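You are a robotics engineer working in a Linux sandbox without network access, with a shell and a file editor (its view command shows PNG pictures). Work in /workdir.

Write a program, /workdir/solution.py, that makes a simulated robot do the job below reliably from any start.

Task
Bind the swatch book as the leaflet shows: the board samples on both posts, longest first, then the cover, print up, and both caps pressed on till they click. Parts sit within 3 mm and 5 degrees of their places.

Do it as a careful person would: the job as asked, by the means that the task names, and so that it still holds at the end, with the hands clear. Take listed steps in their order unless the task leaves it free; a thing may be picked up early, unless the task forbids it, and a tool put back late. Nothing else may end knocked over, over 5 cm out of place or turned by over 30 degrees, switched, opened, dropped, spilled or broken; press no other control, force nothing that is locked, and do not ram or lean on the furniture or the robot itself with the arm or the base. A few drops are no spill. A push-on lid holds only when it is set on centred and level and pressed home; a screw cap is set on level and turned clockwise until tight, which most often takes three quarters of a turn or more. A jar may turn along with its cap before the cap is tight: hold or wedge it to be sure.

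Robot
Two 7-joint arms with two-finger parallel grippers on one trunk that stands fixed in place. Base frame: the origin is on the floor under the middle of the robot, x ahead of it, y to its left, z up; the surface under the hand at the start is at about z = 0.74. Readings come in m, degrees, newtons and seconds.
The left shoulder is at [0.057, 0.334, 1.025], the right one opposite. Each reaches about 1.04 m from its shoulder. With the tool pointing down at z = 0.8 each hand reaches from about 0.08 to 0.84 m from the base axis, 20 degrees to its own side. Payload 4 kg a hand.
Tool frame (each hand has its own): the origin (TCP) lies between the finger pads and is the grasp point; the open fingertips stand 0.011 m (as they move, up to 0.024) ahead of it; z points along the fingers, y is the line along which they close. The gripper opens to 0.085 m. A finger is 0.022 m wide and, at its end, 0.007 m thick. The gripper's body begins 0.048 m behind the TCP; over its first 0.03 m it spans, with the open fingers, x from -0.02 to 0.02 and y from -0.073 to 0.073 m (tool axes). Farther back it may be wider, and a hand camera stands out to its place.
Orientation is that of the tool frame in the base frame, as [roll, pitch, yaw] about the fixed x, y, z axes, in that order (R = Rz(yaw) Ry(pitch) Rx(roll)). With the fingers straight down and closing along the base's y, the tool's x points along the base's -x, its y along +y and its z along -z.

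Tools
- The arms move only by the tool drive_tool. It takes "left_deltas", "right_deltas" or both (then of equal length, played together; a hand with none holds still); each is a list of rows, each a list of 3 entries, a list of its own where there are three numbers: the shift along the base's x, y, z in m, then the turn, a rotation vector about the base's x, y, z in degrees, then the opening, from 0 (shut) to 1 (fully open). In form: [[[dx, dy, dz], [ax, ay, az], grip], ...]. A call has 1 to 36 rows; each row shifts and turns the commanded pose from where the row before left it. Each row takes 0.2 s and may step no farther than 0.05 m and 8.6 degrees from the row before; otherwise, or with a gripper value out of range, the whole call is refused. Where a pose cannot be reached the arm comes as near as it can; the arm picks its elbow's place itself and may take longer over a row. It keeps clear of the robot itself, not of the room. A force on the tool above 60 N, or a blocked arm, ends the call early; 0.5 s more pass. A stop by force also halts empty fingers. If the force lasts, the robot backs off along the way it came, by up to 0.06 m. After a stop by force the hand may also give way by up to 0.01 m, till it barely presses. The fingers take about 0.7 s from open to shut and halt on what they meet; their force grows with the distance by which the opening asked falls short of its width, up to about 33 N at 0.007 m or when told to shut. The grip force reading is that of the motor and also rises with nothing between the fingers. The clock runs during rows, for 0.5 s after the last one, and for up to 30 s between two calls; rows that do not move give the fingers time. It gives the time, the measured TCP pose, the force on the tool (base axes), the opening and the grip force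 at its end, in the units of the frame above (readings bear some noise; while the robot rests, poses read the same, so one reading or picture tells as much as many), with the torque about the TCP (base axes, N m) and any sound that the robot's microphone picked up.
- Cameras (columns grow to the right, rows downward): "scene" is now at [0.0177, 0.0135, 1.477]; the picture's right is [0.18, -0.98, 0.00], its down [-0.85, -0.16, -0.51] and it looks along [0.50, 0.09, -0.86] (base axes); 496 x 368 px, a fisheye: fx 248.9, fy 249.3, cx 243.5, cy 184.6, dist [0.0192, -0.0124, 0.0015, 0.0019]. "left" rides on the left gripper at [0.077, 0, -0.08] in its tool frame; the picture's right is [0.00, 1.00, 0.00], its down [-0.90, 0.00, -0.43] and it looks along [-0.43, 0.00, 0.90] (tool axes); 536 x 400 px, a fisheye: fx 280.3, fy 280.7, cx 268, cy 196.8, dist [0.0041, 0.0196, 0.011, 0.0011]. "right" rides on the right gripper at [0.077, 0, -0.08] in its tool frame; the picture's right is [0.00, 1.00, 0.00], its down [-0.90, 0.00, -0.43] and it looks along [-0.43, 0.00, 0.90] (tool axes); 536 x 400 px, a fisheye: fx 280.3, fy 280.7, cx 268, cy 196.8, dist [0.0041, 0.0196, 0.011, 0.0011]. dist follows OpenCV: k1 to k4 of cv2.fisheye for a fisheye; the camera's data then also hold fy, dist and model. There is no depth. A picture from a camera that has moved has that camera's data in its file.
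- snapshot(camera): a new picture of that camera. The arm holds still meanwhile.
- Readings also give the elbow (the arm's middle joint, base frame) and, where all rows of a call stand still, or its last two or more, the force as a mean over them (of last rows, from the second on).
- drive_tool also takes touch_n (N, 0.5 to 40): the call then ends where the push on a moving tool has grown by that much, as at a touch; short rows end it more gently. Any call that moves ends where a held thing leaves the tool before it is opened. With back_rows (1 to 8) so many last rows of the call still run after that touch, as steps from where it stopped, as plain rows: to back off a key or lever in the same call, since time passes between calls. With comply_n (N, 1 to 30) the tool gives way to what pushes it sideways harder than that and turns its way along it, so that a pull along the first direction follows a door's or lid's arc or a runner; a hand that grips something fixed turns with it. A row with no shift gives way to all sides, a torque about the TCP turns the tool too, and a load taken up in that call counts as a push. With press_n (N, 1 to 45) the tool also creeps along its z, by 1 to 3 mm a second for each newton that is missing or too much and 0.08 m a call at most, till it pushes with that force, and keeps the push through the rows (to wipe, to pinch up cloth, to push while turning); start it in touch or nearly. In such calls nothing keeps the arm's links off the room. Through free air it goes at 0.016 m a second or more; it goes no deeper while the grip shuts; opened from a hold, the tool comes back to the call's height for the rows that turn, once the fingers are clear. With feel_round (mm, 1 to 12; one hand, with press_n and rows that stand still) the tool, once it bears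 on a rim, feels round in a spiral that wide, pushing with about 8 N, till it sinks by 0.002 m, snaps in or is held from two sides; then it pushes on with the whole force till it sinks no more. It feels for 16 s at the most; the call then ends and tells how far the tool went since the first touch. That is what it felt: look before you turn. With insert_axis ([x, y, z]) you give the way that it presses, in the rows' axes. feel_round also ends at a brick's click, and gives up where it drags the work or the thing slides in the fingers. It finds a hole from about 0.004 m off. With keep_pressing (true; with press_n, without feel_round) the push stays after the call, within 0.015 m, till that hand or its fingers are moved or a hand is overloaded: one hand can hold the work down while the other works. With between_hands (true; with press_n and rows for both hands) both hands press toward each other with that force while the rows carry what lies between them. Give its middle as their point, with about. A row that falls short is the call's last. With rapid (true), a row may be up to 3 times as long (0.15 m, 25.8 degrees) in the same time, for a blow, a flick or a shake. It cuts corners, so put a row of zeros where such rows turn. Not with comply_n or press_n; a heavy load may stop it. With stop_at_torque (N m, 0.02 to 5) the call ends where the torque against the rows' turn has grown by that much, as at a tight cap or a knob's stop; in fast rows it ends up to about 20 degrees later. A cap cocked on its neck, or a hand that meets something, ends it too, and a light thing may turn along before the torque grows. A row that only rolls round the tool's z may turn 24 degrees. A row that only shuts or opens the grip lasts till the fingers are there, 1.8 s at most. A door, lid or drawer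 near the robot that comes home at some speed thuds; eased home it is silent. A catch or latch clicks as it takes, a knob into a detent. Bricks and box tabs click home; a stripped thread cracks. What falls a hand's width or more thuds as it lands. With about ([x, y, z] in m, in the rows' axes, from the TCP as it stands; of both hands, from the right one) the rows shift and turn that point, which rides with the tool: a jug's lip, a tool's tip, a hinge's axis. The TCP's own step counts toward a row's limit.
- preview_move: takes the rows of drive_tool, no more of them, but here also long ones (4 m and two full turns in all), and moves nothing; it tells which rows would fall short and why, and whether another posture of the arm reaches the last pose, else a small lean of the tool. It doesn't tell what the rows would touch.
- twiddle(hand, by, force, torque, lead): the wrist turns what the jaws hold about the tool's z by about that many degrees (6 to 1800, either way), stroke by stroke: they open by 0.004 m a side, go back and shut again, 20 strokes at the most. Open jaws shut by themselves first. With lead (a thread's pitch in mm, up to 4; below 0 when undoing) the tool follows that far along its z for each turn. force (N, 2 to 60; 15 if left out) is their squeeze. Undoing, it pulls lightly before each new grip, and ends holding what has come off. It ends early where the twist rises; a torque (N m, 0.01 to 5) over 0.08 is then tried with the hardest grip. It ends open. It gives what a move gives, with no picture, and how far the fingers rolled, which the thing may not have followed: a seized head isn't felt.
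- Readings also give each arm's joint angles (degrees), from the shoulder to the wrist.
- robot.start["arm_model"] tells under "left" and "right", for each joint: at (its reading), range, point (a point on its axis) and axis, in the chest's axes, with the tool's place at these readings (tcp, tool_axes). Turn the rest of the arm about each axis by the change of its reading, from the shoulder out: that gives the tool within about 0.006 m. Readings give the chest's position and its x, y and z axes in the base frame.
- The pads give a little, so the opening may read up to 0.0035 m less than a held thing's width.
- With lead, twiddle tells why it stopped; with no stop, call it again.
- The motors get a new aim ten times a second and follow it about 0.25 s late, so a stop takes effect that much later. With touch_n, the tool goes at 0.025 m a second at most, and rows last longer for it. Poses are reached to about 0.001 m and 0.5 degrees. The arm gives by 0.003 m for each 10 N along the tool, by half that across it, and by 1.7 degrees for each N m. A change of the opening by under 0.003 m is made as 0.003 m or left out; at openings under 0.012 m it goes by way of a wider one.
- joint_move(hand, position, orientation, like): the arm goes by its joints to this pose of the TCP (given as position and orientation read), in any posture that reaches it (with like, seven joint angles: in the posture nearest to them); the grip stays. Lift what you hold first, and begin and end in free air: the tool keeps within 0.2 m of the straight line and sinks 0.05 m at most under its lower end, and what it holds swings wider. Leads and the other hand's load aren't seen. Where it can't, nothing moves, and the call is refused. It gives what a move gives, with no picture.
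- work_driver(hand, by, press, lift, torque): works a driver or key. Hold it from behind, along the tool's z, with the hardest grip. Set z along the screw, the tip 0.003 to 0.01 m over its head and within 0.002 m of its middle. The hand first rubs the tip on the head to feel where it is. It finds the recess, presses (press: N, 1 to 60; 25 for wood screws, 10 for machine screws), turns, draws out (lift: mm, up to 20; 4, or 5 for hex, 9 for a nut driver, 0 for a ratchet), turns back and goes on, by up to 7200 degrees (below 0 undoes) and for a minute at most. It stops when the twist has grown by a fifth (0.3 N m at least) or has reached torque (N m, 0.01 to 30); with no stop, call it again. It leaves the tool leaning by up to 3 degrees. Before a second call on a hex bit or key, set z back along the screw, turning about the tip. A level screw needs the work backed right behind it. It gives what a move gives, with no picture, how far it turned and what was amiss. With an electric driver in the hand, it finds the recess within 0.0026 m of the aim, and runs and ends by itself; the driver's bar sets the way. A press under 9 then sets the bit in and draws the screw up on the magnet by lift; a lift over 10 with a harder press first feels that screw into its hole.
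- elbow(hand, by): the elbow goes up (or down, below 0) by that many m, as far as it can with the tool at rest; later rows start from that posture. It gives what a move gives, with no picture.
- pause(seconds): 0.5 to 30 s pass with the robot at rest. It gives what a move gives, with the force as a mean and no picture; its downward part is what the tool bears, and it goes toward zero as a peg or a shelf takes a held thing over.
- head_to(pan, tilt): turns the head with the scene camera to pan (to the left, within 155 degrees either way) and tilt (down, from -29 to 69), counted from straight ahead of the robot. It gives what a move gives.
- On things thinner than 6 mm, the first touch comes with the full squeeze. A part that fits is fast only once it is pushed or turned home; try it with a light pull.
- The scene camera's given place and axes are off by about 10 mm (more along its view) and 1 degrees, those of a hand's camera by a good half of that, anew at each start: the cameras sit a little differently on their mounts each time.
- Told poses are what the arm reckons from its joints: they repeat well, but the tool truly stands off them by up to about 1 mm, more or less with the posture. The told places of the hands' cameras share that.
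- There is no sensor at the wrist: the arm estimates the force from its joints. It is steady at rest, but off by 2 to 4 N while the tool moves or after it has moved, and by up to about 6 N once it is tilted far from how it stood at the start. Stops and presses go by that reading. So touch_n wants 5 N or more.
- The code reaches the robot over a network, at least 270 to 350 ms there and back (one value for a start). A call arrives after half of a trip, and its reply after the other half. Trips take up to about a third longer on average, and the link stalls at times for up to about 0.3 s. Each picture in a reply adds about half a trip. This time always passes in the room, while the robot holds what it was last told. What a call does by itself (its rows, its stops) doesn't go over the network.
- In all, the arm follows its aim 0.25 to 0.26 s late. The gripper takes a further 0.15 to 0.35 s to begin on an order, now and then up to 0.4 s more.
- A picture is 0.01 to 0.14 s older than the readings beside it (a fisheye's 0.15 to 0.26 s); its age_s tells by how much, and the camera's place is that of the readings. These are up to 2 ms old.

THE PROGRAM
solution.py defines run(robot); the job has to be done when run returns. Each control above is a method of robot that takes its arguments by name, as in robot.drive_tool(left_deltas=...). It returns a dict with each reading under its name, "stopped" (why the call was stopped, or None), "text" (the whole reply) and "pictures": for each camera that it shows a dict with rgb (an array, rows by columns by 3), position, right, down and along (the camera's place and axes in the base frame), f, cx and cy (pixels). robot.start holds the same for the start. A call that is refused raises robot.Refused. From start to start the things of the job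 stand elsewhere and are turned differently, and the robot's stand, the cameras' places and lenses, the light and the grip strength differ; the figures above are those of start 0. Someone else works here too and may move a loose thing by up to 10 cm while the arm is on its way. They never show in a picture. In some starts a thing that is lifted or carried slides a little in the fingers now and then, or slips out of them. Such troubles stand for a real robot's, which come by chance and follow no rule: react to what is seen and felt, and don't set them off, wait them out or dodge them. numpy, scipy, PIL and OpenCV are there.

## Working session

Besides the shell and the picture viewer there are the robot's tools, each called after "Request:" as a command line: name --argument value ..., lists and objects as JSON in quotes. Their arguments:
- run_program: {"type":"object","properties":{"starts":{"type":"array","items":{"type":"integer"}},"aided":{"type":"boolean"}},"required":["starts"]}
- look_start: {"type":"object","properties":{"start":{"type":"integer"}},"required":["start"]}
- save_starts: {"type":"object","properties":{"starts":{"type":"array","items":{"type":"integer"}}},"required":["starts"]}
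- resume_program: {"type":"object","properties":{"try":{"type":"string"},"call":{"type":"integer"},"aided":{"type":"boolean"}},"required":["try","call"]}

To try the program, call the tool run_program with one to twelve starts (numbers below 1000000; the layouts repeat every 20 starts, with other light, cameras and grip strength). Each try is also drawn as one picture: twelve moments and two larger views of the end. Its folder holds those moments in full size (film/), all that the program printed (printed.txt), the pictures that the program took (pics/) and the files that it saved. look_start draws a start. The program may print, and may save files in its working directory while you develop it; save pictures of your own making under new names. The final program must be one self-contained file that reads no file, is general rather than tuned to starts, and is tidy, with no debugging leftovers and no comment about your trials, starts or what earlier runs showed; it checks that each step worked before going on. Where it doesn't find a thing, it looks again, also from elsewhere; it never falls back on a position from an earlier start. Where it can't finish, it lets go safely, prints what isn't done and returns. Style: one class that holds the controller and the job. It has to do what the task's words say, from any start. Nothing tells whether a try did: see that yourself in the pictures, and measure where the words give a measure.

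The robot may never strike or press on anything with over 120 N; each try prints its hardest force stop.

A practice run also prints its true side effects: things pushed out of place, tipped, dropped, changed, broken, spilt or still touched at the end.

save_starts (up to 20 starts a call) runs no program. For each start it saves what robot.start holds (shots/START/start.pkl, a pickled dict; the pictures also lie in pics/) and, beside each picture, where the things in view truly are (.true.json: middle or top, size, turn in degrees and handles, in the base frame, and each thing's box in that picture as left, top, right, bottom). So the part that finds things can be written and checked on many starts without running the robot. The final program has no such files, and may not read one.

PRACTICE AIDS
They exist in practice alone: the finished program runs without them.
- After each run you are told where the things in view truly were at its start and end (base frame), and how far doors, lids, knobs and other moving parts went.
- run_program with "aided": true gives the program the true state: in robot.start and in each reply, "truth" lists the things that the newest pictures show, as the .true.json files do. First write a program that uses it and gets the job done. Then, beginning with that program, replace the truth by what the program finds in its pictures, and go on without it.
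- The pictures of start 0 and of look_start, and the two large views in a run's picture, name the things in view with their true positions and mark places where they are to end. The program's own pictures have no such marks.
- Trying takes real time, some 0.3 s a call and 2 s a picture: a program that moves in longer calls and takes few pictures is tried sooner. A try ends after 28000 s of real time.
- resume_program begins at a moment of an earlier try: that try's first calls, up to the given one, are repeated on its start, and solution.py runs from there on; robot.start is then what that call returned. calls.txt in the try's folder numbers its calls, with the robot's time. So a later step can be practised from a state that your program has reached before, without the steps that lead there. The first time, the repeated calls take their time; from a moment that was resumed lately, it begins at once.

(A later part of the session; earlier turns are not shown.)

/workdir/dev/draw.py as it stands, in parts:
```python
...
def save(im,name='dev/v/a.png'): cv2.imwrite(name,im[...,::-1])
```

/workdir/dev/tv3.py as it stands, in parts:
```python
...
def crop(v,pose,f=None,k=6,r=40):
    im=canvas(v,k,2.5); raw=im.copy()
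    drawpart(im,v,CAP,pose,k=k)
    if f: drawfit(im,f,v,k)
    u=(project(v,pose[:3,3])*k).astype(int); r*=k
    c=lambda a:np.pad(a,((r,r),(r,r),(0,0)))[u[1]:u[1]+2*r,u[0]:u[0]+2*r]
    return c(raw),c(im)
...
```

View /workdir/runs/024_start51/film.png

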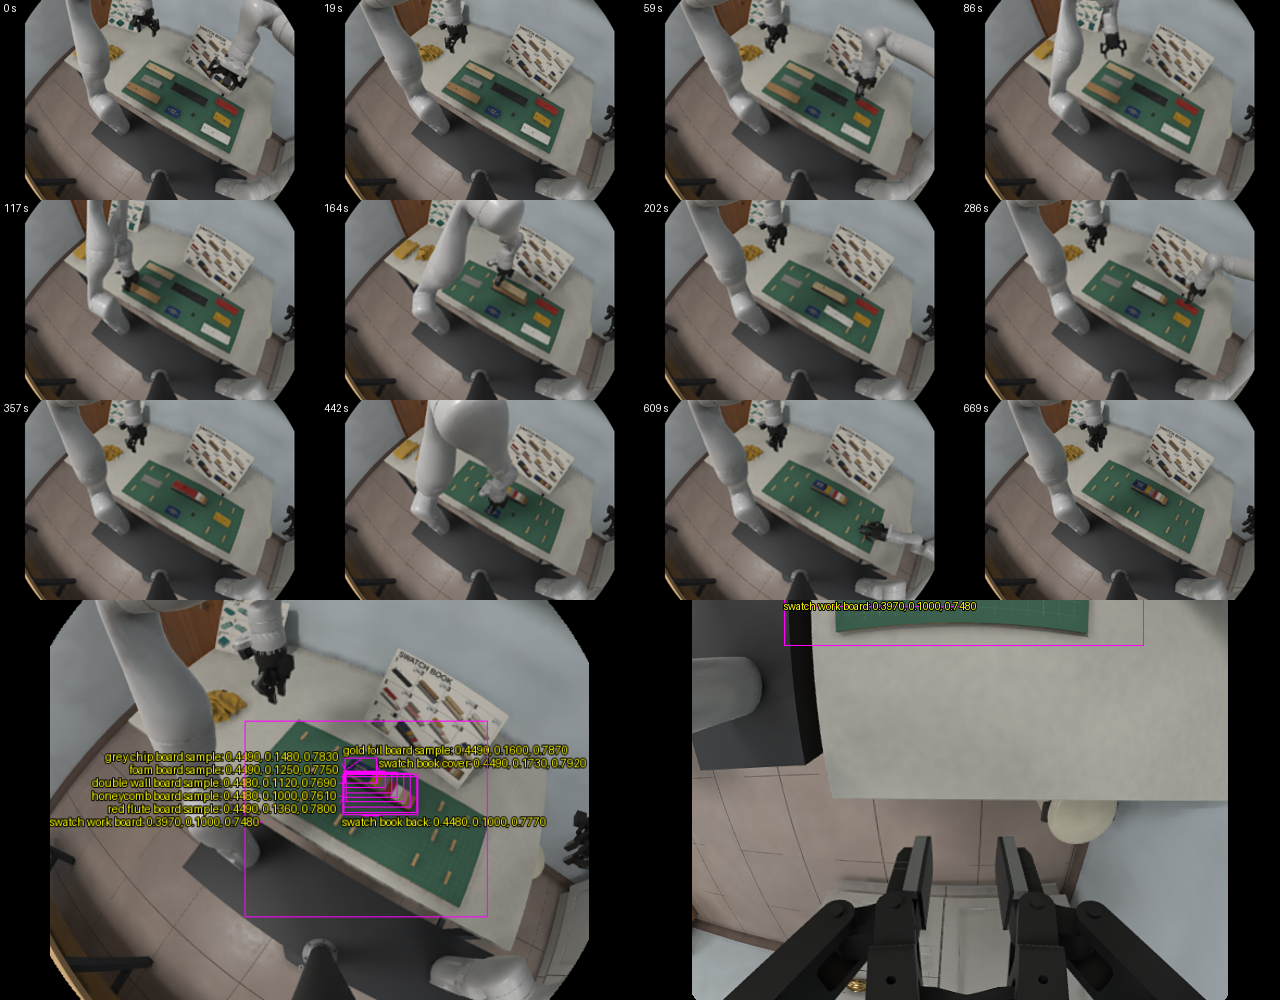

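```bash
cd /workdir && cat > dev/last.py <<'EOF'
import sys, glob, os
from PIL import Image, ImageDraw
run = sys.argv[1]
dirs = sorted(glob.glob(f'runs/{run}_start*'), key=lambda d: int(d.split('start')[1]))
W, H = 400, 300
cols = 4
rows = (len(dirs) + cols - 1) // cols
im = Image.new('RGB', (cols * W, rows * H))
for i, d in enumerate(dirs):
    p = sorted(glob.glob(d + '/pics/*.png'))[-1]
    a = Image.open(p).convert('RGB').crop((108, 80, 428, 320)).resize((W, H), Image.LANCZOS)
    ImageDraw.Draw(a).text((4, 4), d.split('_')[1] + ' ' + os.path.basename(p), fill=(255, 255, 0))
    im.paste(a, ((i % cols) * W, (i // cols) * H))
im.save('dev/v/last.png')
EOF
python3 dev/last.py 024; for d in runs/024_start*; do echo $d $(awk '{print $4}' $d/calls.txt | sort | uniq -c | tr '\n' ' ') $(cat $d/printed.txt | wc -l); done; cut -d' ' -f5- runs/024_start*/calls.txt | sort | uniq -c | sort -rn | head
```

```text
runs/024_start47 205 drive_tool 2 joint_move 11 preview_move 77 snapshot 1
runs/024_start48 213 drive_tool 2 joint_move 11 preview_move 77 snapshot 1
runs/024_start49 240 drive_tool 2 joint_move 13 preview_move 82 snapshot 1
runs/024_start50 215 drive_tool 2 joint_move 12 preview_move 77 snapshot 1
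runs/024_start51 262 drive_tool 2 joint_move 17 preview_move 88 snapshot 1
runs/024_start52 211 drive_tool 2 joint_move 12 preview_move 78 snapshot 1
runs/024_start53 184 drive_tool 2 joint_move 9 preview_move 71 snapshot 1
runs/024_start54 183 drive_tool 2 joint_move 9 preview_move 69 snapshot 1
runs/024_start55 201 drive_tool 2 joint_move 10 preview_move 75 snapshot 1
runs/024_start56 209 drive_tool 2 joint_move 11 preview_move 75 snapshot 1
runs/024_start57 198 drive_tool 2 joint_move 9 preview_move 79 snapshot 1
runs/024_start58 237 drive_tool 2 joint_move 13 preview_move 83 snapshot 1
   3650 
```

View /workdir/dev/v/last.png

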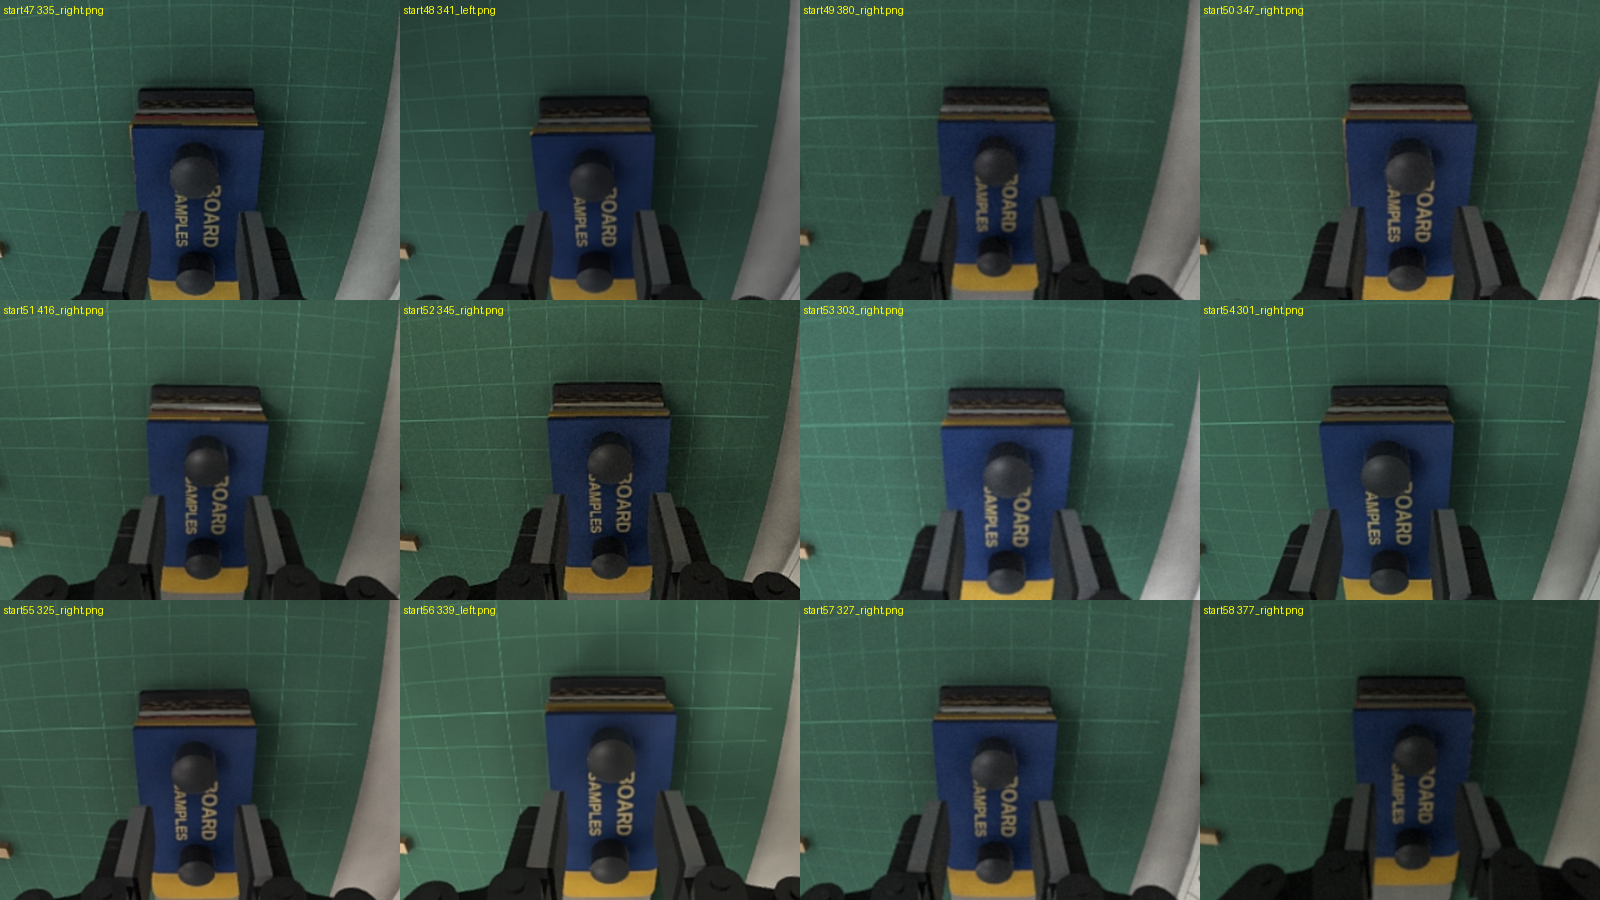

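Request:
run_program --starts '[59,60,61,62,63,64,65,66]'

```text
start 59: the program ran to its end; ended at 494 s after 278 calls; force stops 0; side effects: none; picture: runs/025_start59/film.png
truly, at the start (base frame, m): honeycomb board sample middle [0.297, 0.15, 0.761], turned -88.0 degrees; double wall board sample middle [0.497, 0.15, 0.759], turned -92.0 degrees; foam board sample middle [0.297, -0.35, 0.758], turned -89.0 degrees; red flute board sample middle [0.497, -0.35, 0.758], turned -91.0 degrees; grey chip board sample middle [0.397, 0.15, 0.758], turned -87.0 degrees; gold foil board sample middle [0.397, -0.35, 0.758], turned -93.0 degrees; swatch book cover middle [0.287, -0.07, 0.758], turned -90.0 degrees; post cap middle [0.31, -0.001, 0.755], turned -14.0 degrees; post cap middle [0.225, -0.173, 0.747], turned 161.0 degrees; swatch book leaflet middle [0.724, 0.002, 0.873], turned -79.0 degrees; swatch book back middle [0.447, -0.1, 0.777], turned -90.0 degrees; swatch work board middle [0.397, -0.1, 0.748], turned -90.0 degrees
truly, at the end (base frame, m): honeycomb board sample middle [0.447, -0.099, 0.761], turned -90.0 degrees; double wall board sample middle [0.447, -0.087, 0.769], turned -90.0 degrees; foam board sample middle [0.448, -0.075, 0.775], turned -90.0 degrees; red flute board sample middle [0.448, -0.063, 0.78], turned -90.0 degrees; grey chip board sample middle [0.448, -0.051, 0.783], turned -90.0 degrees; gold foil board sample middle [0.448, -0.038, 0.787], turned -89.0 degrees; swatch book cover middle [0.448, -0.025, 0.792], turned -90.0 degrees; post cap middle [0.448, -0.053, 0.804], turned -13.0 degrees; post cap middle [0.448, 0.003, 0.804], turned -110.0 degrees; yellow t-shirt middle [0.451,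 0.609, 0.77], its own corners (two of the hem, then the upper outer ends) [[0.421, 0.597, 0.751], [0.446, 0.592, 0.741], [0.511, 0.524, 0.741], [0.427, 0.71, 0.742]], the middle of its top edge [0.497, 0.627, 0.742], 22% lying open; swatch book back middle [0.448, -0.099, 0.777], turned -90.0 degrees; swatch work board middle [0.397, -0.1, 0.748], turned -90.0 degrees
The swatch book is bound.

start 60: the program ran to its end; ended at 476 s after 266 calls; force stops 0; side effects: none; picture: runs/025_start60/film.png
truly, at the start (base frame, m): honeycomb board sample middle [0.397, 0.25, 0.761], turned -88.0 degrees; double wall board sample middle [0.597, 0.25, 0.759], turned -92.0 degrees; foam board sample middle [0.397, -0.25, 0.758], turned -89.0 degrees; red flute board sample middle [0.597, -0.25, 0.758], turned -91.0 degrees; grey chip board sample middle [0.497, 0.25, 0.758], turned -87.0 degrees; gold foil board sample middle [0.497, -0.25, 0.758], turned -93.0 degrees; swatch book cover middle [0.387, 0.03, 0.758], turned -90.0 degrees; post cap middle [0.484, -0.043, 0.755], turned -152.0 degrees; post cap middle [0.355, -0.103, 0.755], turned -170.0 degrees; swatch book back middle [0.547, 0.0, 0.777], turned -90.0 degrees; swatch work board middle [0.497, 0.0, 0.748], turned -90.0 degrees; swatch book leaflet middle [0.827, -0.001, 0.873], turned -81.0 degrees
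truly, at the end (base frame, m): honeycomb board sample middle [0.548, 0.001, 0.761], turned -90.0 degrees; double wall board sample middle [0.548, 0.013, 0.769], turned -90.0 degrees; foam board sample middle [0.548, 0.025, 0.775], turned -90.0 degrees; red flute board sample middle [0.548, 0.038, 0.78], turned -90.0 degrees; grey chip board sample middle [0.548, 0.049, 0.783], turned -89.0 degrees; gold foil board sample middle [0.548, 0.061, 0.787], turned -89.0 degrees; swatch book cover middle [0.548, 0.075, 0.792], turned -90.0 degrees; post cap middle [0.548, 0.047, 0.804], turned -152.0 degrees; yellow t-shirt middle [0.551, 0.709, 0.77], its own corners (two of the hem, then the upper outer ends) [[0.521, 0.697, 0.751], [0.546, 0.692, 0.741], [0.611, 0.624, 0.741], [0.527, 0.81, 0.742]], the middle of its top edge [0.597, 0.727, 0.742], 22% lying open
The swatch book is bound.

start 61: the program ran to its end; ended at 435 s after 273 calls; force stops 0; side effects: none; picture: runs/025_start61/film.png
truly, at the start (base frame, m): honeycomb board sample middle [0.297, 0.25, 0.761], turned -88.0 degrees; double wall board sample middle [0.497, 0.25, 0.759], turned -92.0 degrees; foam board sample middle [0.297, -0.25, 0.758], turned -89.0 degrees; red flute board sample middle [0.497, -0.25, 0.758], turned -91.0 degrees; grey chip board sample middle [0.397, 0.25, 0.758], turned -87.0 degrees; gold foil board sample middle [0.397, -0.25, 0.758], turned -93.0 degrees; swatch book cover middle [0.287, 0.03, 0.758], turned -90.0 degrees; post cap middle [0.346, 0.064, 0.755], turned -128.0 degrees; post cap middle [0.554, -0.151, 0.755], turned 152.0 degrees; swatch book leaflet middle [0.687, 0.057, 0.873], turned -88.0 degrees; swatch book back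 middle [0.447, 0.0, 0.777], turned -90.0 degrees; swatch work board middle [0.397, 0.0, 0.748], turned -90.0 degrees
truly, at the end (base frame, m): honeycomb board sample middle [0.448, 0.0, 0.761], turned -90.0 degrees; double wall board sample middle [0.448, 0.013, 0.769], turned -90.0 degrees; foam board sample middle [0.448, 0.025, 0.775], turned -90.0 degrees; red flute board sample middle [0.448, 0.036, 0.78], turned -90.0 degrees; grey chip board sample middle [0.448, 0.049, 0.783], turned -90.0 degrees; gold foil board sample middle [0.448, 0.06, 0.787], turned -89.0 degrees; swatch book cover middle [0.448, 0.075, 0.792], turned -90.0 degrees; post cap middle [0.448, 0.047, 0.804], turned -129.0 degrees; post cap middle [0.448, 0.103, 0.804], turned 104.0 degrees; yellow t-shirt middle [0.451, 0.709, 0.77], its own corners (two of the hem, then the upper outer ends) [[0.421, 0.697, 0.751], [0.446, 0.692, 0.741], [0.511, 0.624, 0.741], [0.427, 0.81, 0.742]], the middle of its top edge [0.497, 0.727, 0.742], 22% lying open
The swatch book is bound.

start 62: the program ran to its end; ended at 461 s after 266 calls; force stops 0; side effects: none; picture: runs/025_start62/film.png
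truly, at the start (base frame, m): honeycomb board sample middle [0.397, 0.25, 0.761], turned -88.0 degrees; double wall board sample middle [0.597, 0.25, 0.759], turned -92.0 degrees; foam board sample middle [0.397, -0.25, 0.758], turned -89.0 degrees; red flute board sample middle [0.597, -0.25, 0.758], turned -91.0 degrees; grey chip board sample middle [0.497, 0.25, 0.758], turned -87.0 degrees; gold foil board sample middle [0.497, -0.25, 0.758], turned -93.0 degrees; swatch book cover middle [0.387, 0.03, 0.758], turned -90.0 degrees; post cap middle [0.451, 0.098, 0.755], turned -57.0 degrees; post cap middle [0.323, 0.104, 0.747], turned -109.0 degrees; swatch work board middle [0.497, 0.0, 0.748], turned -90.0 degrees; swatch book back middle [0.547, 0.0, 0.777], turned -90.0 degrees
truly, at the end (base frame, m): honeycomb board sample middle [0.55, -0.002, 0.761], turned -90.0 degrees; double wall board sample middle [0.549, 0.01, 0.769], turned -90.0 degrees; foam board sample middle [0.55, 0.021, 0.775], turned -91.0 degrees; red flute board sample middle [0.55, 0.034, 0.78], turned -90.0 degrees; grey chip board sample middle [0.55, 0.046, 0.783], turned -90.0 degrees; gold foil board sample middle [0.55, 0.058, 0.787], turned -90.0 degrees; swatch book cover middle [0.55, 0.071, 0.792], turned -91.0 degrees; post cap middle [0.55, 0.044, 0.804], turned -57.0 degrees; post cap middle [0.55, 0.1, 0.804], turned -18.0 degrees; yellow t-shirt middle [0.551, 0.709, 0.77], its own corners (two of the hem, then the upper outer ends) [[0.521, 0.697, 0.751], [0.546, 0.692, 0.741], [0.611, 0.624, 0.741], [0.527, 0.81, 0.742]], the middle of its top edge [0.597, 0.727, 0.742], 22% lying open
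The swatch book is bound.

start 63: the program ran to its end; ended at 436 s after 264 calls; force stops 0; side effects: none; picture: runs/025_start63/film.png
truly, at the start (base frame, m): honeycomb board sample middle [0.397, 0.25, 0.761], turned -88.0 degrees; double wall board sample middle [0.597, 0.25, 0.759], turned -92.0 degrees; foam board sample middle [0.397, -0.25, 0.758], turned -89.0 degrees; red flute board sample middle [0.597, -0.25, 0.758], turned -91.0 degrees; grey chip board sample middle [0.497, 0.25, 0.758], turned -87.0 degrees; gold foil board sample middle [0.497, -0.25, 0.758], turned -93.0 degrees; swatch book cover middle [0.387, 0.03, 0.758], turned -90.0 degrees; post cap middle [0.481, -0.046, 0.755], turned 36.0 degrees; post cap middle [0.65, 0.001, 0.755], turned 21.0 degrees; swatch book back middle [0.547, 0.0, 0.777], turned -90.0 degrees; swatch work board middle [0.497, 0.0, 0.748], turned -90.0 degrees; swatch book leaflet middle [0.815, 0.015, 0.873], turned -93.0 degrees
truly, at the end (base frame, m): honeycomb board sample middle [0.55, 0.001, 0.761], turned -89.0 degrees; double wall board sample middle [0.549, 0.012, 0.769], turned -90.0 degrees; foam board sample middle [0.547, 0.024, 0.775], turned -91.0 degrees; red flute board sample middle [0.549, 0.036, 0.78], turned -90.0 degrees; grey chip board sample middle [0.548, 0.048, 0.783], turned -90.0 degrees; gold foil board sample middle [0.548, 0.06, 0.787], turned -91.0 degrees; swatch book cover middle [0.549, 0.073, 0.792], turned -91.0 degrees; post cap middle [0.548, 0.046, 0.804], turned 37.0 degrees; post cap middle [0.548, 0.102, 0.804], turned -38.0 degrees; yellow t-shirt middle [0.552, 0.709, 0.77], its own corners (two of the hem, then the upper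 outer ends) [[0.521, 0.696, 0.751], [0.546, 0.692, 0.741], [0.611, 0.624, 0.741], [0.528, 0.809, 0.742]], the middle of its top edge [0.597, 0.726, 0.742], 22% lying open
The swatch book is bound.

start 64: the program ran to its end; ended at 484 s after 282 calls; force stops 0; side effects: none; picture: runs/025_start64/film.png
truly, at the start (base frame, m): honeycomb board sample middle [0.397, 0.25, 0.761], turned -88.0 degrees; double wall board sample middle [0.597, 0.25, 0.759], turned -92.0 degrees; foam board sample middle [0.397, -0.25, 0.758], turned -89.0 degrees; red flute board sample middle [0.597, -0.25, 0.758], turned -91.0 degrees; grey chip board sample middle [0.497, 0.25, 0.758], turned -87.0 degrees; gold foil board sample middle [0.497, -0.25, 0.758], turned -93.0 degrees; swatch book cover middle [0.387, 0.03, 0.758], turned -90.0 degrees; post cap middle [0.442, 0.009, 0.755], turned 44.0 degrees; post cap middle [0.34, 0.212, 0.755], turned -140.0 degrees; swatch work board middle [0.497, 0.0, 0.748], turned -90.0 degrees; swatch book back middle [0.547, 0.0, 0.777], turned -90.0 degrees; swatch book leaflet middle [0.818, 0.117, 0.873], turned -92.0 degrees
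truly, at the end (base frame, m): honeycomb board sample middle [0.549, -0.003, 0.761], turned -91.0 degrees; double wall board sample middle [0.55, 0.009, 0.769], turned -90.0 degrees; foam board sample middle [0.55, 0.021, 0.775], turned -90.0 degrees; red flute board sample middle [0.548, 0.034, 0.78], turned -91.0 degrees; grey chip board sample middle [0.549, 0.046, 0.783], turned -90.0 degrees; gold foil board sample middle [0.548, 0.057, 0.787], turned -91.0 degrees; swatch book cover middle [0.549, 0.071, 0.792], turned -90.0 degrees; post cap middle [0.549, 0.043, 0.804], turned 105.0 degrees; post cap middle [0.549, 0.099, 0.804], turned -140.0 degrees; yellow t-shirt middle [0.552, 0.709, 0.77], its own corners (two of the hem, then the upper outer ends) [[0.521, 0.696, 0.751], [0.546, 0.692, 0.741], [0.611, 0.624, 0.741], [0.528, 0.809, 0.742]], the middle of its top edge [0.597, 0.726, 0.742], 22% lying open
The swatch book is bound.

start 65: the program ran to its end; ended at 444 s after 262 calls; force stops 0; side effects: none; picture: runs/025_start65/film.png
truly, at the start (base frame, m): honeycomb board sample middle [0.397, 0.15, 0.761], turned -88.0 degrees; double wall board sample middle [0.597, 0.15, 0.759], turned -92.0 degrees; foam board sample middle [0.397, -0.35, 0.758], turned -89.0 degrees; red flute board sample middle [0.597, -0.35, 0.758], turned -91.0 degrees; grey chip board sample middle [0.497, 0.15, 0.758], turned -87.0 degrees; gold foil board sample middle [0.497, -0.35, 0.758], turned -93.0 degrees; swatch book cover middle [0.387, -0.07, 0.758], turned -90.0 degrees; post cap middle [0.467, -0.033, 0.755], turned 32.0 degrees; post cap middle [0.324, -0.047, 0.747], turned 164.0 degrees; swatch book back middle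 [0.547, -0.1, 0.777], turned -90.0 degrees; swatch work board middle [0.497, -0.1, 0.748], turned -90.0 degrees; swatch book leaflet middle [0.821, -0.122, 0.873], turned -101.0 degrees
truly, at the end (base frame, m): honeycomb board sample middle [0.548, -0.1, 0.761], turned -90.0 degrees; double wall board sample middle [0.547, -0.088, 0.769], turned -91.0 degrees; foam board sample middle [0.549, -0.074, 0.775], turned -90.0 degrees; red flute board sample middle [0.548, -0.062, 0.78], turned -90.0 degrees; grey chip board sample middle [0.548, -0.05, 0.783], turned -91.0 degrees; gold foil board sample middle [0.548, -0.038, 0.787], turned -90.0 degrees; swatch book cover middle [0.549, -0.025, 0.792], turned -90.0 degrees; post cap middle [0.548, -0.053, 0.804], turned 92.0 degrees; post cap middle [0.548, 0.003, 0.804], turned -106.0 degrees; yellow t-shirt middle [0.551, 0.609, 0.77], its own corners (two of the hem, then the upper outer ends) [[0.521, 0.597, 0.751], [0.546, 0.592, 0.741], [0.611, 0.524, 0.741], [0.527, 0.71, 0.742]], the middle of its top edge [0.597, 0.627, 0.742], 22% lying open; swatch work board middle [0.497, -0.1, 0.748], turned -90.0 degrees; swatch book back middle [0.548, -0.099, 0.777], turned -90.0 degrees
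The swatch book is bound.

start 66: the program ran to its end; ended at 613 s after 344 calls; force stops 0; side effects: none; picture: runs/025_start66/film.png
truly, at the start (base frame, m): honeycomb board sample middle [0.347, 0.35, 0.761], turned -88.0 degrees; double wall board sample middle [0.547, 0.35, 0.759], turned -92.0 degrees; foam board sample middle [0.347, -0.15, 0.758], turned -89.0 degrees; red flute board sample middle [0.547, -0.15, 0.758], turned -91.0 degrees; grey chip board sample middle [0.447, 0.35, 0.758], turned -87.0 degrees; gold foil board sample middle [0.447, -0.15, 0.758], turned -93.0 degrees; swatch book cover middle [0.337, 0.13, 0.758], turned -90.0 degrees; post cap middle [0.409, 0.146, 0.755], turned 8.0 degrees; post cap middle [0.256, 0.201, 0.747], turned -46.0 degrees; swatch work board middle [0.447, 0.1, 0.748], turned -90.0 degrees; swatch book back middle [0.497, 0.1, 0.777], turned -90.0 degrees; swatch book leaflet middle [0.761, 0.152, 0.873], turned -85.0 degrees
truly, at the end (base frame, m): honeycomb board sample middle [0.501, 0.1, 0.761], turned -90.0 degrees; double wall board sample middle [0.5, 0.112, 0.769], turned -90.0 degrees; foam board sample middle [0.499, 0.125, 0.775], turned -90.0 degrees; red flute board sample middle [0.499, 0.137, 0.78], turned -91.0 degrees; grey chip board sample middle [0.5, 0.148, 0.783], turned -90.0 degrees; gold foil board sample middle [0.5, 0.16, 0.787], turned -90.0 degrees; swatch book cover middle [0.5, 0.173, 0.792], turned -90.0 degrees; post cap middle [0.5, 0.146, 0.804], turned -9.0 degrees; post cap middle [0.5, 0.202, 0.804], turned 179.0 degrees; swatch work board middle [0.447, 0.1, 0.748], turned -90.0 degrees; swatch book back middle [0.5, 0.1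, 0.777], turned -90.0 degrees
The swatch book is bound.
```

```bash
cd /workdir && python3 dev/last.py 025; sed -n 1,760p dev/p2_job.py | head -c 29000
```

```text
# ---------------------------------------------------------------- the job

SIDES = {"left": 1, "right": -1}
SHOULDER = np.array([0.057, 0.334])
REACH = 0.70
RESTING_JOINTS = {"left": [14, 12, 30, 104, -6, 66, -71], "right": [-12, 11, -1, 103, 0, 66, 101]}
WORKING_YAW = 270
TRAVEL_RISE = 0.100
BOARD_GAP, CAP_GAP = 0.062, 0.030
SQUEEZE = 0.003
TOUCH = 6
TRIES = 5
AIMS = [(0, 0), (0, 0), (0.0015, 0), (-0.0015, 0), (0, 0.0015), (0, -0.0015)]
ZERO = [0.0, 0.0, 0.0]


def resting(hand):
    return pointing((0.40, 0.42 * SIDES[hand], 1.02), WORKING_YAW)


def stretch(hand, pose):
    return norm(pose[:2, 3] - SHOULDER * [1, SIDES[hand]])


def strain(hand, pose):
    """A cost that rises steeply beyond the hand's reach."""
    return 10 * max(0, stretch(hand, pose) - REACH)


def clear_of_table(pose):
    return at_height(pose, max(pose[2, 3], TABLE + TRAVEL_RISE))


def upright(tool):
    return pointing(tool[:3, 3], yaw_of(tool))


def looking_at(point, yaw, pitch, distance):
    """The tool pose whose camera has the point at this distance, in the open part of its picture."""
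    tool = pointing(point, yaw, pitch)
    return frame(point - apply(tool @ MOUNT, (0, -0.1 * distance, distance))) @ tool


def lowest_tip(tool, gap):
    tips = [(x, y, finger_reach(gap)) for x in (-0.011, 0.011) for y in (-gap / 2, gap / 2)]
    return apply(tool, tips)[:, 2].min()


def height_in_book(part):
    """How high a part's underside lies in the book."""
    return 0.0 if part is BACK else BACK.thickness + sum(board.thickness for board in BOARDS[:BOARDS.index(part)])


def on_battens(pose):
    return abs(pose[2, 3] - MAT_TOP - BATTEN_HEIGHT) < 0.002 and lean(pose) < 2


def best_pitch(hold):
    """The tool's pitch at which a cap so held is set down upright or else on its side, and how far it then leans."""
    leans = {pitch: lean(pointing(ZERO, 0, pitch) @ hold) for pitch in range(-30, 61, 5)}
    pitch = min(leans, key=leans.get)
    if leans[pitch] > 30:
        pitch = min(leans, key=lambda pitch: abs(leans[pitch] - 90) + abs(pitch) / 100)
    return pitch, leans[pitch]


def cap_depth(tilt):
    """How far a cap that leans by so many degrees reaches below its middle."""
    return CAP.thickness / 2 * abs(np.cos(np.radians(tilt))) + CAP.width / 2 * np.sin(np.radians(tilt))


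class Binder:
    """Drives the two hands, one at a time, and keeps track of the parts and of the book."""

    def __init__(self, robot):
        self.robot = robot
        self.reading = robot.start
        self.gaps = dict.fromkeys(SIDES, FULL_GAP)  # the openings asked for
        self.errors = {camera: np.zeros(6) for camera in (*SIDES, "scene")}  # of the cameras' mounts
        self.mounts = {hand: [] for hand in SIDES}  # the cameras' told poses on the tools
        self.offsets = dict.fromkeys(SIDES, 0.0)  # added to the told heights
        self.hand = None  # the one at work
        self.held = None  # the part in it, its pose in the tool's frame, and where to put it back
        self.mat = None
        self.places = {}  # where the parts were seen last
        self.homes = {}  # where the boards lay on their battens
        self.bound = []  # the boards on the posts
        self.capped = []  # the posts with a cap
        self.blocked = []  # grips that didn't work
        self.clicked = False

    # ------------------------------------------------------------ moving and looking

    def tool(self, hand=None):
        hand = hand or self.hand
        axes = Rotation.from_euler("xyz", self.reading[hand + "_orientation"], degrees=True)
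        return shift(z=self.offsets[hand]) @ frame(self.reading[hand + "_position"], axes.as_matrix())

    def gap(self, hand=None):
        return self.reading[(hand or self.hand) + "_finger_gap"]

    def rows(self, poses, step, degrees=8, hand=None):
        """Rows that lead the tool through the poses in steps of that size."""
        path = [self.tool(hand)]
        for pose in poses:
            path += between(path[-1], pose, step, degrees)
        opening = self.gaps[hand or self.hand] / FULL_GAP
        return [[(b - a)[:3, 3].tolist(), turn_between(a, b).tolist(), opening] for a, b in zip(path, path[1:])]

    def still(self, count, hand=None):
        return [[ZERO, ZERO, self.gaps[hand or self.hand] / FULL_GAP]] * count

    def drive(self, rows, hand=None, **options):
        """Play the rows; False if something stopped them."""
        for first in range(0, len(rows), 36):
            self.reading = self.robot.drive_tool(**{f"{hand or self.hand}_deltas": rows[first:first + 36]}, **options)
            self.clicked |= any(sound in self.reading["text"] for sound in ("snap", "click"))
            if self.reading["stopped"] or "out of reach" in self.reading["text"]:
                return False
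        return True

    def move(self, *poses, within=0.002, hand=None):
        """Go through free air, and make up for what is left over; True on arrival."""
        for _ in range(3):
            if not self.drive(self.rows(poses, 0.03 if self.held else 0.04, hand=hand) + self.still(1, hand), hand):
                return False
            poses = poses[-1:]
            if close(self.tool(hand), poses[0], within, 1):
                break
        return close(self.tool(hand), poses[0], 0.003, 2)

    def feel_to(self, pose, step=0.005):
        """Go slowly to the pose or to a touch; gives how far short of it the tool is."""
        self.drive(self.rows([pose], step), touch_n=TOUCH)
        return norm((pose - self.tool())[:3, 3])

    def over(self, pose):
        """A pose raised to the tool's present height."""
        return at_height(pose, max(pose[2, 3], self.tool()[2, 3]))

    def way_to(self, pose):
        """Poses that lead up, across and down to a pose. A tool that leans far goes across upright."""
        start, end = clear_of_table(self.tool()), clear_of_table(pose)
        way = [self.tool(), start, *(upright(tool) for tool in (start, end) if lean(tool @ FINGERS_DOWN) > 25), end]
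        return [b for a, b in zip(way, way[1:]) if not close(a, b, 0.002, 1) and not close(b, pose, 0.002, 1)] + [pose]

    def travel(self, pose):
        return self.move(*self.way_to(pose))

    def lift(self):
        return self.move(clear_of_table(self.tool()))

    def withdraw(self):
        """Draw the fingers back along their length, then lift."""
        back = self.tool() @ shift(z=-0.02)
        self.move(back, clear_of_table(back))

    def reaches(self, *poses):
        reply = self.robot.preview_move(**{self.hand + "_deltas": self.rows(poses, 0.2, 30)})
        return "would fall short" not in reply["text"]

    def set_gap(self, gap):
        self.gaps[self.hand] = gap
        self.drive(self.still(1))

    def swing_to_rest(self, hand):
        """Go by the joints to the resting pose, which leaves the wrist in the middle of its range."""
        rest = resting(hand)
        angles = Rotation.from_matrix(rest[:3, :3]).as_euler("xyz", degrees=True)
        try:
            self.reading = self.robot.joint_move(hand=hand, position=rest[:3, 3].tolist(), orientation=angles.tolist(),
                                                 like=RESTING_JOINTS[hand])
        except self.robot.Refused:
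            self.move(rest, hand=hand)
        if not close(self.tool(hand), rest, 0.03, 10):
            raise RuntimeError(f"the {hand} arm can't get out of the way")

    def wrist_bent_back(self):
        return self.reading[self.hand + "_joint angles"][5] < -20

    def use(self, hand):
        """Work with this hand from now on, in its usual posture, and with the other one out of the way."""
        if self.hand and (hand != self.hand or self.wrist_bent_back()):
            if not self.travel(resting(self.hand)) or self.wrist_bent_back():
                self.move(shift(z=0.06) @ self.tool())
                self.swing_to_rest(self.hand)
        self.hand = hand

    def use_nearer(self, pose, *further):
        """Take the hand that suits a place and also reaches the further ones."""
        self.use(min(SIDES, key=lambda hand: stretch(hand, pose) - 0.12 * (hand == self.hand)
                     + max(strain(hand, end) for end in (pose, *further) if end is not None)))

    def look(self, camera=None):
        """A new view from that camera, or from the working hand's."""
        camera = camera or self.hand
        picture = self.robot.snapshot(camera=camera)["pictures"][camera]
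        view = make_view(picture, self.errors[camera])
        if camera in SIDES:
            view.camera[2, 3] += self.offsets[camera]
            self.mounts[camera].append(inv(self.tool(camera)) @ view.camera)
            view.tool = view.camera @ inv(np.mean(self.mounts[camera], axis=0))
            view.blockers = gripper_boxes(view.tool, self.gap(camera))
        return view

    # ------------------------------------------------------------ where things are

    def floor(self, point, boxes=()):
        """The height of the table, the mat or one of the boxes under a point."""
        tops = [pose[2, 3] + high[2] for pose, low, high in [solid(MAT, self.mat), *boxes]
                if (abs(apply(inv(pose), point) - (low + high) / 2) < (high - low) / 2)[:2].all()]
        return max(tops, default=TABLE)

    def seat(self, part):
        return self.places[BACK] @ shift(z=height_in_book(part))

    def cap_seat(self, post):
        return self.places[BACK] @ shift(post, 0, height_in_book(COVER) + COVER.thickness + 0.001 + CAP.thickness / 2)

    def stack_boxes(self):
        return [solid(board, self.seat(board)) for board in self.bound]

    def cap_boxes(self, posts=None):
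        return [solid(CAP, self.cap_seat(post) @ shift(z=-CAP.thickness / 2)) for post in posts or self.capped]

    def book_boxes(self):
        return [solid(BACK, self.places[BACK]), *self.stack_boxes(), *self.cap_boxes()]

    def waiting_boxes(self):
        return [solid(board, self.places[board]) for board in BOARDS[len(self.bound) + 1:] if board in self.places]

    def room(self, tool, gap, boxes=()):
        """How far the gripper at this pose stays from all known things but the part that is due, less a margin."""
        skin = apply(tool, gripper_skin(gap))
        posts = [(self.places[BACK] @ shift(post), np.array([-0.004, -0.004, 0]), np.array([0.004, 0.004, POST_TOP]))
                 for post in POSTS]
        boxes = [solid(MAT, self.mat), *self.book_boxes(), *posts, *self.waiting_boxes(), *boxes]
        gaps = [distance_to(box, skin) - 0.002 for box in boxes]
        return min(*gaps, skin[:, 2].min() - TABLE - 0.0015, distance_to(leaflet_box(self.mat), skin) - 0.005)

    def held_boxes(self, view):
        if not self.held or view.tool is None:
            return []
        part = self.held.part
        return [solid(part, view.tool @ self.held.pose @ shift(z=-CAP.thickness / 2 * (part is CAP)))]

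    def sightings(self, part, view, fallen):
        """Fits of a loose board, or of what lies on top in the book: where it was last, then anywhere."""
        shown = self.bound[-1] if part is BACK and self.bound else part
        rise = height_in_book(shown) if part is BACK else BATTEN_HEIGHT
        blockers = self.held_boxes(view) + [leaflet_box(self.mat @ shift(y=0.02))]
        book = self.book_boxes() if fallen and BACK in self.places else []
        if part in self.places:
            last = self.places[part] @ shift(z=rise * (part is BACK))
            yield refit(shown, level(last), view, blockers + self.cap_boxes())
            if fallen:
                yield refit(shown, last, view, blockers + book, askew=True)
        middle = at_height(self.mat, MAT_TOP + rise + shown.thickness)[:3, 3]
        yield search(shown, view, middle, 0.48, blockers + book)
        if fallen:
            yield from search_askew(shown, view, middle, 0.48, blockers, book)

    def find(self, part, view, fallen=False):
        """Find a loose board or the book in a view, and note its place.

        A board that may have fallen is also looked for at any slope, and partly behind the book.
        """
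        best = None
        for found in filter(None, self.sightings(part, view, fallen)):
            best = min(best or found, found, key=lambda found: found.miss)
            if not fallen or best.miss < 0.3:
                break
        if not best:
            return None
        pose, sight = best.pose, eye(view) - best.pose[:3, 3]
        if part is BACK:
            if COVER in self.bound and pose[:3, 0] @ self.places[BACK][:3, 0] < 0:
                pose = pose @ turn(z=180)
            sunk = MAT_TOP + height_in_book([BACK, *self.bound][-1]) - pose[2, 3]
            self.places[BACK] = level(frame(sight * sunk / sight[2]) @ pose, MAT_TOP)
        else:
            sunk = max(0, *(self.floor(point) - point[2] for point in underside(part, pose)))
            self.places[part] = frame(sight * sunk / sight[2]) @ pose
        return best

    def confirm_book(self, view, guess=None, top=None):
        """Sharpen the book's place on the edges of its back, with that board on top; False if they aren't there."""
        guess = self.places[BACK] if guess is None else level(guess, MAT_TOP)
        stack = [solid(board, guess @ shift(z=height_in_book(board))) for board in (*self.bound, top) if board]
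        found = fit(BACK, guess, [view], 0.003, rise=0.0005, blockers=self.held_boxes(view) + stack + self.cap_boxes())
        if found.edges < 0.75 or found.seen < 0.08 or not close(found.pose, guess, 0.0045, 3):
            return False
        self.places[BACK] = level(found.pose, MAT_TOP)
        return True

    def views_of_mat(self):
        """Views from above all along the mat, the nearest places first, then from other sides."""
        stations = [self.mat @ shift(x, -0.02, MAT.thickness) for x in (0, -0.27, 0.27)]
        stations.sort(key=lambda station: norm((station - self.tool())[:2, 3]))
        for yaw, distance in ((WORKING_YAW, 0.33), (150, 0.38)):
            for station in stations:
                if not self.held:
                    self.use_nearer(station)
                if stretch(self.hand, station) < REACH:
                    self.travel(looking_at(station[:3, 3], yaw, 0, distance))
                    yield self.look()
        self.travel(resting(self.hand))
        yield self.look("scene")

    def seek(self, part):
        if not any(self.find(part, view, part is not BACK) for view in self.views_of_mat()):
            raise RuntimeError(f"the {part.name} is nowhere to be seen")

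    # ------------------------------------------------------------ getting ready

    def get_ready(self):
        """Bring both hands out of the scene camera's way."""
        for hand, side in SIDES.items():
            self.move(frame((0.38, 0.38 * side, 1.08), self.tool(hand)[:3, :3]), hand=hand)
        for hand in SIDES:
            self.swing_to_rest(hand)

    def survey(self):
        """Find the mat and the parts roughly with the scene camera, turning the head if need be."""
        view = self.look("scene")
        self.mat = search_mat(view)
        for pan, tilt in ((0, 60), (25, 55), (-25, 55), (0, 45)):
            if self.mat is None:
                self.reading = self.robot.head_to(pan=pan, tilt=tilt)
                view = self.look("scene")
                self.mat = search_mat(view)
        if self.mat is None:
            raise RuntimeError("the mat is nowhere to be seen")
        for part in (BACK, *BOARDS):
            self.find(part, view)

    def touch_mat(self, view):
        """Touch a bare spot of the mat lightly, to learn the height at which this hand meets it."""
        self.gaps[self.hand] = 0
        for spot in bare_spots(view)[:200:40]:
            touching = pointing(spot + [0, 0, finger_reach(0)], yaw_of(self.tool()))
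            if self.travel(clear_of_table(touching)) and self.feel_to(shift(z=0.012) @ touching) < 0.003:
                if self.feel_to(shift(z=-0.012) @ touching, 0.001) > 0.002:
                    self.offsets[self.hand] += (touching - self.tool())[2, 3]
                    self.lift()
                    return
        raise RuntimeError("the mat's height couldn't be felt")

    def calibrate_camera(self, hand):
        """Learn how the hand's camera truly sits, from the parts on its side as seen from all round."""
        self.use(hand)
        target = apply(self.mat, (-0.2 * SIDES[hand], 0, MAT.thickness))
        for _ in range(2):
            self.gaps[hand] = FULL_GAP
            self.travel(looking_at(target, WORKING_YAW, -10, 0.29))
            self.touch_mat(self.look())
            self.gaps[hand] = FULL_GAP
            views, sightings, first = [], [], {}
            for yaw, pitch in ((300, 20), (225, -20), (160, 10), (90, -5), (WORKING_YAW, -10)):
                self.travel(looking_at(target, yaw, pitch, 0.29))
                views.append(self.look())
            for view in views:
                for part in (BACK, *BOARDS):
                    if part in self.places and unit(eye(view) - self.places[part][:3, 3])[2] < 0.6:
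                        continue
                    found = self.find(part, view)
                    if found and found.seen > 0.5 and lean(found.pose) < 2:
                        rest = level(found.pose, MAT_TOP + BATTEN_HEIGHT * (part is not BACK))
                        if close(first.setdefault(part, rest), rest, 0.03, 4):
                            sightings.append((part, first[part], found.traces[0]))
            if len(sightings) >= 8:
                error, agreed = calibrate(sightings)
                if agreed > 0.85:
                    self.errors[hand][:] = error
                    found = fit(MAT, self.mat, views, 0.03, rise=0.0003)
                    if found.edges > 0.5:
                        self.mat = level(found.pose, TABLE)
                    return
        raise RuntimeError(f"the {hand} camera's pictures don't agree with each other")

    # ------------------------------------------------------------ carrying

    def take(self, part, pose, rest):
        """Lift the part that the fingers have shut on at this pose; True if it came along.

        rest is the tool pose at which the part can be set down again.
        """
        self.held = SimpleNamespace(part=part, pose=inv(self.tool()) @ pose, rest=rest)
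        if self.holding():
            self.lift()
        return self.holding()

    def holding(self):
        """Whether the part is still between the fingers; if not, they open and withdraw."""
        if self.held and not self.gaps[self.hand] + 0.0015 < self.gap() < self.held.part.width + 0.005:
            self.release()
        return self.held is not None

    def release(self):
        part = self.held.part
        self.places[part], self.held = self.tool() @ self.held.pose, None
        self.set_gap(CAP_GAP if part is CAP else self.gaps[self.hand] + SQUEEZE + 0.01)
        self.withdraw()

    def measure_hold(self, view):
        """Measure how the part sits in the fingers, where it may have slid or swung."""
        part, last = self.held.part, self.held.pose
        pivot = (0, 0, finger_reach(self.gap()) - 0.005)
        guesses = [last] + [about(pivot, turn(y=swing)) @ shift(x, 0, z) @ last
                            for swing in (0, 10, -10, 22, 35) for x, z in ((0, 0.003), (0.01, 0), (-0.01, 0))]
        for guess in guesses:
            found = fit(part, view.tool @ guess, [view], 0.003 if part is CAP else 0.005,
                        rise=0.001 if part is CAP else 0.005, tilt=3 if part is CAP else 8)
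            if found.edges > (0.8 if found.rims > 0.5 else 0.9):
                self.held.pose = inv(view.tool) @ found.pose
                return True
        return False

    def put_back(self):
        """Set the held part down at its place of rest, or as near to it as the arm comes."""
        rest = shift(z=0.001) @ self.held.rest
        arrived = self.travel(clear_of_table(rest))
        if self.holding():
            self.feel_to(rest if arrived else at_height(self.tool(), rest[2, 3]))
        if self.held:
            self.release()

    def beside_book(self):
        """A tool pose from which the camera sees the book past what the hand holds."""
        book = self.places[BACK]
        poses = [at_height(book @ shift(0.03, way * 0.075) @ FINGERS_DOWN, TABLE + TRAVEL_RISE) for way in (1, -1)]
        return min(poses, key=lambda pose: norm((pose - self.tool())[:2, 3]) + strain(self.hand, pose)
                   + 10 * max(0, apply(inv(self.mat), pose[:3, 3])[1] - 0.14))

    def tool_for(self, target):
        """The tool pose that brings the held part to the target; a cap may be turned any way round its axis."""
        hold = self.held.pose
        if self.held.part is CAP:
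            hold = hold @ turn(z=-heading(FINGERS_DOWN @ hold))
        return target @ inv(hold)

    def line_up(self, above):
        """Bring the held part to a pose just over the posts, given in the book's frame."""
        doubted = False
        for _ in range(TRIES):
            last = self.places[BACK]
            self.travel(self.beside_book())
            if not self.holding():
                return False
            view = self.look()
            if not self.measure_hold(view):
                return False
            if not self.find(BACK, view):
                self.seek(BACK)
                continue
            if not close(self.places[BACK], last, 0.02, 10):
                continue
            self.confirm_book(view)
            hover = self.tool_for(self.places[BACK] @ above @ shift(z=0.009))
            self.move(frame(self.tool()[:3, 3], hover[:3, :3]), self.over(hover), hover)
            if not self.holding():
                return False
            view = self.look()
            self.measure_hold(view)
            if self.confirm_book(view) or doubted:
                return self.move(self.tool_for(self.places[BACK] @ above), within=0.0006) and self.holding()
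            doubted = True
        return False

    # ------------------------------------------------------------ boards

    def inspect(self, board):
        """Bring a hand over a board and measure it from close by; gives that view."""
        for _ in range(TRIES):
            if board not in self.places:
                self.seek(board)
            last = self.places[board]
            self.use_nearer(last, self.places.get(BACK), self.homes.get(board))
            self.gaps[self.hand] = BOARD_GAP
            top = underside(board, last)[:, 2].max() + board.thickness
            self.travel(clear_of_table(level(last, top + 0.05) @ FINGERS_DOWN))
            view = self.look()
            if not self.find(board, view, fallen=True):
                del self.places[board]
            elif close(self.places[board], last, 0.015, 15):
                self.homes.setdefault(board, self.places[board])
                return view
        raise RuntimeError(f"the {board.name} couldn't be measured")

    def board_grips(self, board, pose, boxes):
        """Grips on a board's long edges that leave the fingers room, the best first.

        Each gives the tool pose, its place along the board, and the board's width as it stands
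        between the fingers. The best one is deep, square and between the holes.
        """
        roll = np.arcsin(pose[2, 1])
        slants = np.linspace(abs(roll), 0, 1 if abs(roll) < np.radians(15) else 5)
        places = np.arange(-2, (board.length - board.lead) // 0.0125) * 0.0125
        options = []
        for slant, past_edge, x in product(slants, (0.002, -0.0007), places):
            width = board.width * np.cos(slant) + board.thickness * np.sin(slant)
            depth = (board.width * np.sin(slant) + board.thickness * np.cos(slant)) / 2 + past_edge
            tool = (pose @ shift(x, 0, board.thickness / 2) @ turn(x=-np.degrees(slant) * np.sign(roll))
                    @ shift(z=finger_reach(width) - depth) @ FINGERS_DOWN)
            failures = sum(close(tool, grip, 0.015, 8) for grip in self.blocked)
            if failures < 2 and lean(tool @ FINGERS_DOWN) < 45:
                cost = abs(x - 0.001) + 0.1 * (slant + failures) + 0.02 * (past_edge < 0) + strain(self.hand, tool)
                options.append((cost, tool, x, width))
        for _, tool, x, width in sorted(options, key=lambda option: option[0]):
            if self.room(shift(z=0.002) @ tool, width + 0.01, boxes) > 0:
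                yield tool, x, width

    def reach_for(self, grip, distance):
        """Bring the fingers along their length to a grip; if something is in the way, note it and withdraw."""
        before = grip @ shift(z=-distance)
        if (self.travel(self.over(before))
                and any(self.feel_to(before, 0.01) < 0.004 for _ in range(2))
                and self.move(before, within=0.001) and self.feel_to(grip, 0.004) < 0.002):
            return True
        self.blocked.append(grip)
        self.withdraw()
        return False

    def pick_board(self, board, view):
        """Take a board by its long edges; True if it is held squarely near the holes.

        A board that can only be taken otherwise is laid back on its battens.
        """
        pose = self.places[board]
        caps = [] if on_battens(pose) else self.loose_cap_boxes(view)
        for grip, x, width in islice(self.board_grips(board, pose, caps), 20):
            before = grip @ shift(z=-0.035)
            if self.reaches(*self.way_to(self.over(before)), before, grip):
                break
        else:
            self.push_clear(board, caps)
            return False
        self.gaps[self.hand] = width + 0.01
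        if not self.reach_for(grip, 0.035):
            return False
        found = fit(board, pose, [self.look()], 0.006, rise=0.002, tilt=2, blockers=self.book_boxes())
        if found.edges > 0.75 and close(found.pose, pose, 0.004, 4):
            pose = found.pose
        elif x < 0.03 and width > 0.04 and not self.blocked:
            self.blocked.append(grip)
            self.withdraw()
            return False
        home = level(self.homes[board], MAT_TOP + BATTEN_HEIGHT)
        rest = home @ shift(x, 0, finger_reach(width) - 0.002) @ FINGERS_DOWN
        self.set_gap(width - SQUEEZE)
        if width < 0.045 and self.gap() < width - SQUEEZE / 2:
            # A steep board has stood up between the fingers: pinch its faces, and lean it face up when it is set down.
            self.set_gap(0)
            rest = rest @ turn(x=20 * np.sign(pose[2, 1]))
        if self.take(board, pose, rest) and lean(grip @ FINGERS_DOWN) > 2:
            above = shift(z=0.05) @ self.tool()
            self.move(above, upright(above))
        if self.holding() and (x > 0.03 or lean(FINGERS_DOWN @ self.held.pose) > 4):
            self.put_back()
        return self.holding()

    def pushes(self, board, boxes):
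        """The least push along a board, from either end, after which the fingers have room: a cost and a path each."""
        pose = self.places[board]
        flat = level(pose @ face_of(board), MAT_TOP + 0.001)
        for end in (1, -1):
            way = -end * flat[:3, 0]
            for distance in np.arange(0.01, 0.19, 0.01):
                pushed = frame(distance * way) @ pose
                grip = next(self.board_grips(board, pushed, boxes), None)
                if grip:
                    shoves = any(distance_to(box, underside(board, pushed)) < 0.008 for box in self.waiting_boxes())
                    for y in np.arange(-3, 4) * 0.008:
                        start = flat @ shift(end * (board.length / 2 + 0.016), y, finger_reach(0)) @ FINGERS_DOWN
                        yield (distance + 0.06 * shoves + abs(y) + strain(self.hand, shift(x=0.02) @ grip[0]),
                               [frame(along * way) @ start for along in np.linspace(0, distance + 0.009, 5)])
                    break

    def push_clear(self, board, boxes):
        """Push a board along its length till the fingers have room at one of its ends.

        The loose caps in the boxes are nudged only where there is no other way.
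        """
        for spared, (_, path) in product((boxes, []), sorted(self.pushes(board, boxes), key=lambda push: push[0])):
            rooms = (self.room(shift(z=0.002) @ tool, 0, boxes if tool is path[0] else spared) for tool in path)
            if not any(close(path[0], grip, 0.005) for grip in self.blocked) and min(rooms) > 0:
                self.use_nearer(path[0], path[-1])
                self.gaps[self.hand] = 0
                if self.travel(clear_of_table(path[0])) and self.reach_for(path[0], 0.035):
                    if self.feel_to(path[-1]) > 0.01:
                        self.blocked.append(path[0])
                    self.places[board] = frame((self.tool() - path[0])[:3, 3]) @ self.places[board]
                    self.withdraw()
                return
        raise RuntimeError(f"the {board.name} lies where the fingers can't ta
```

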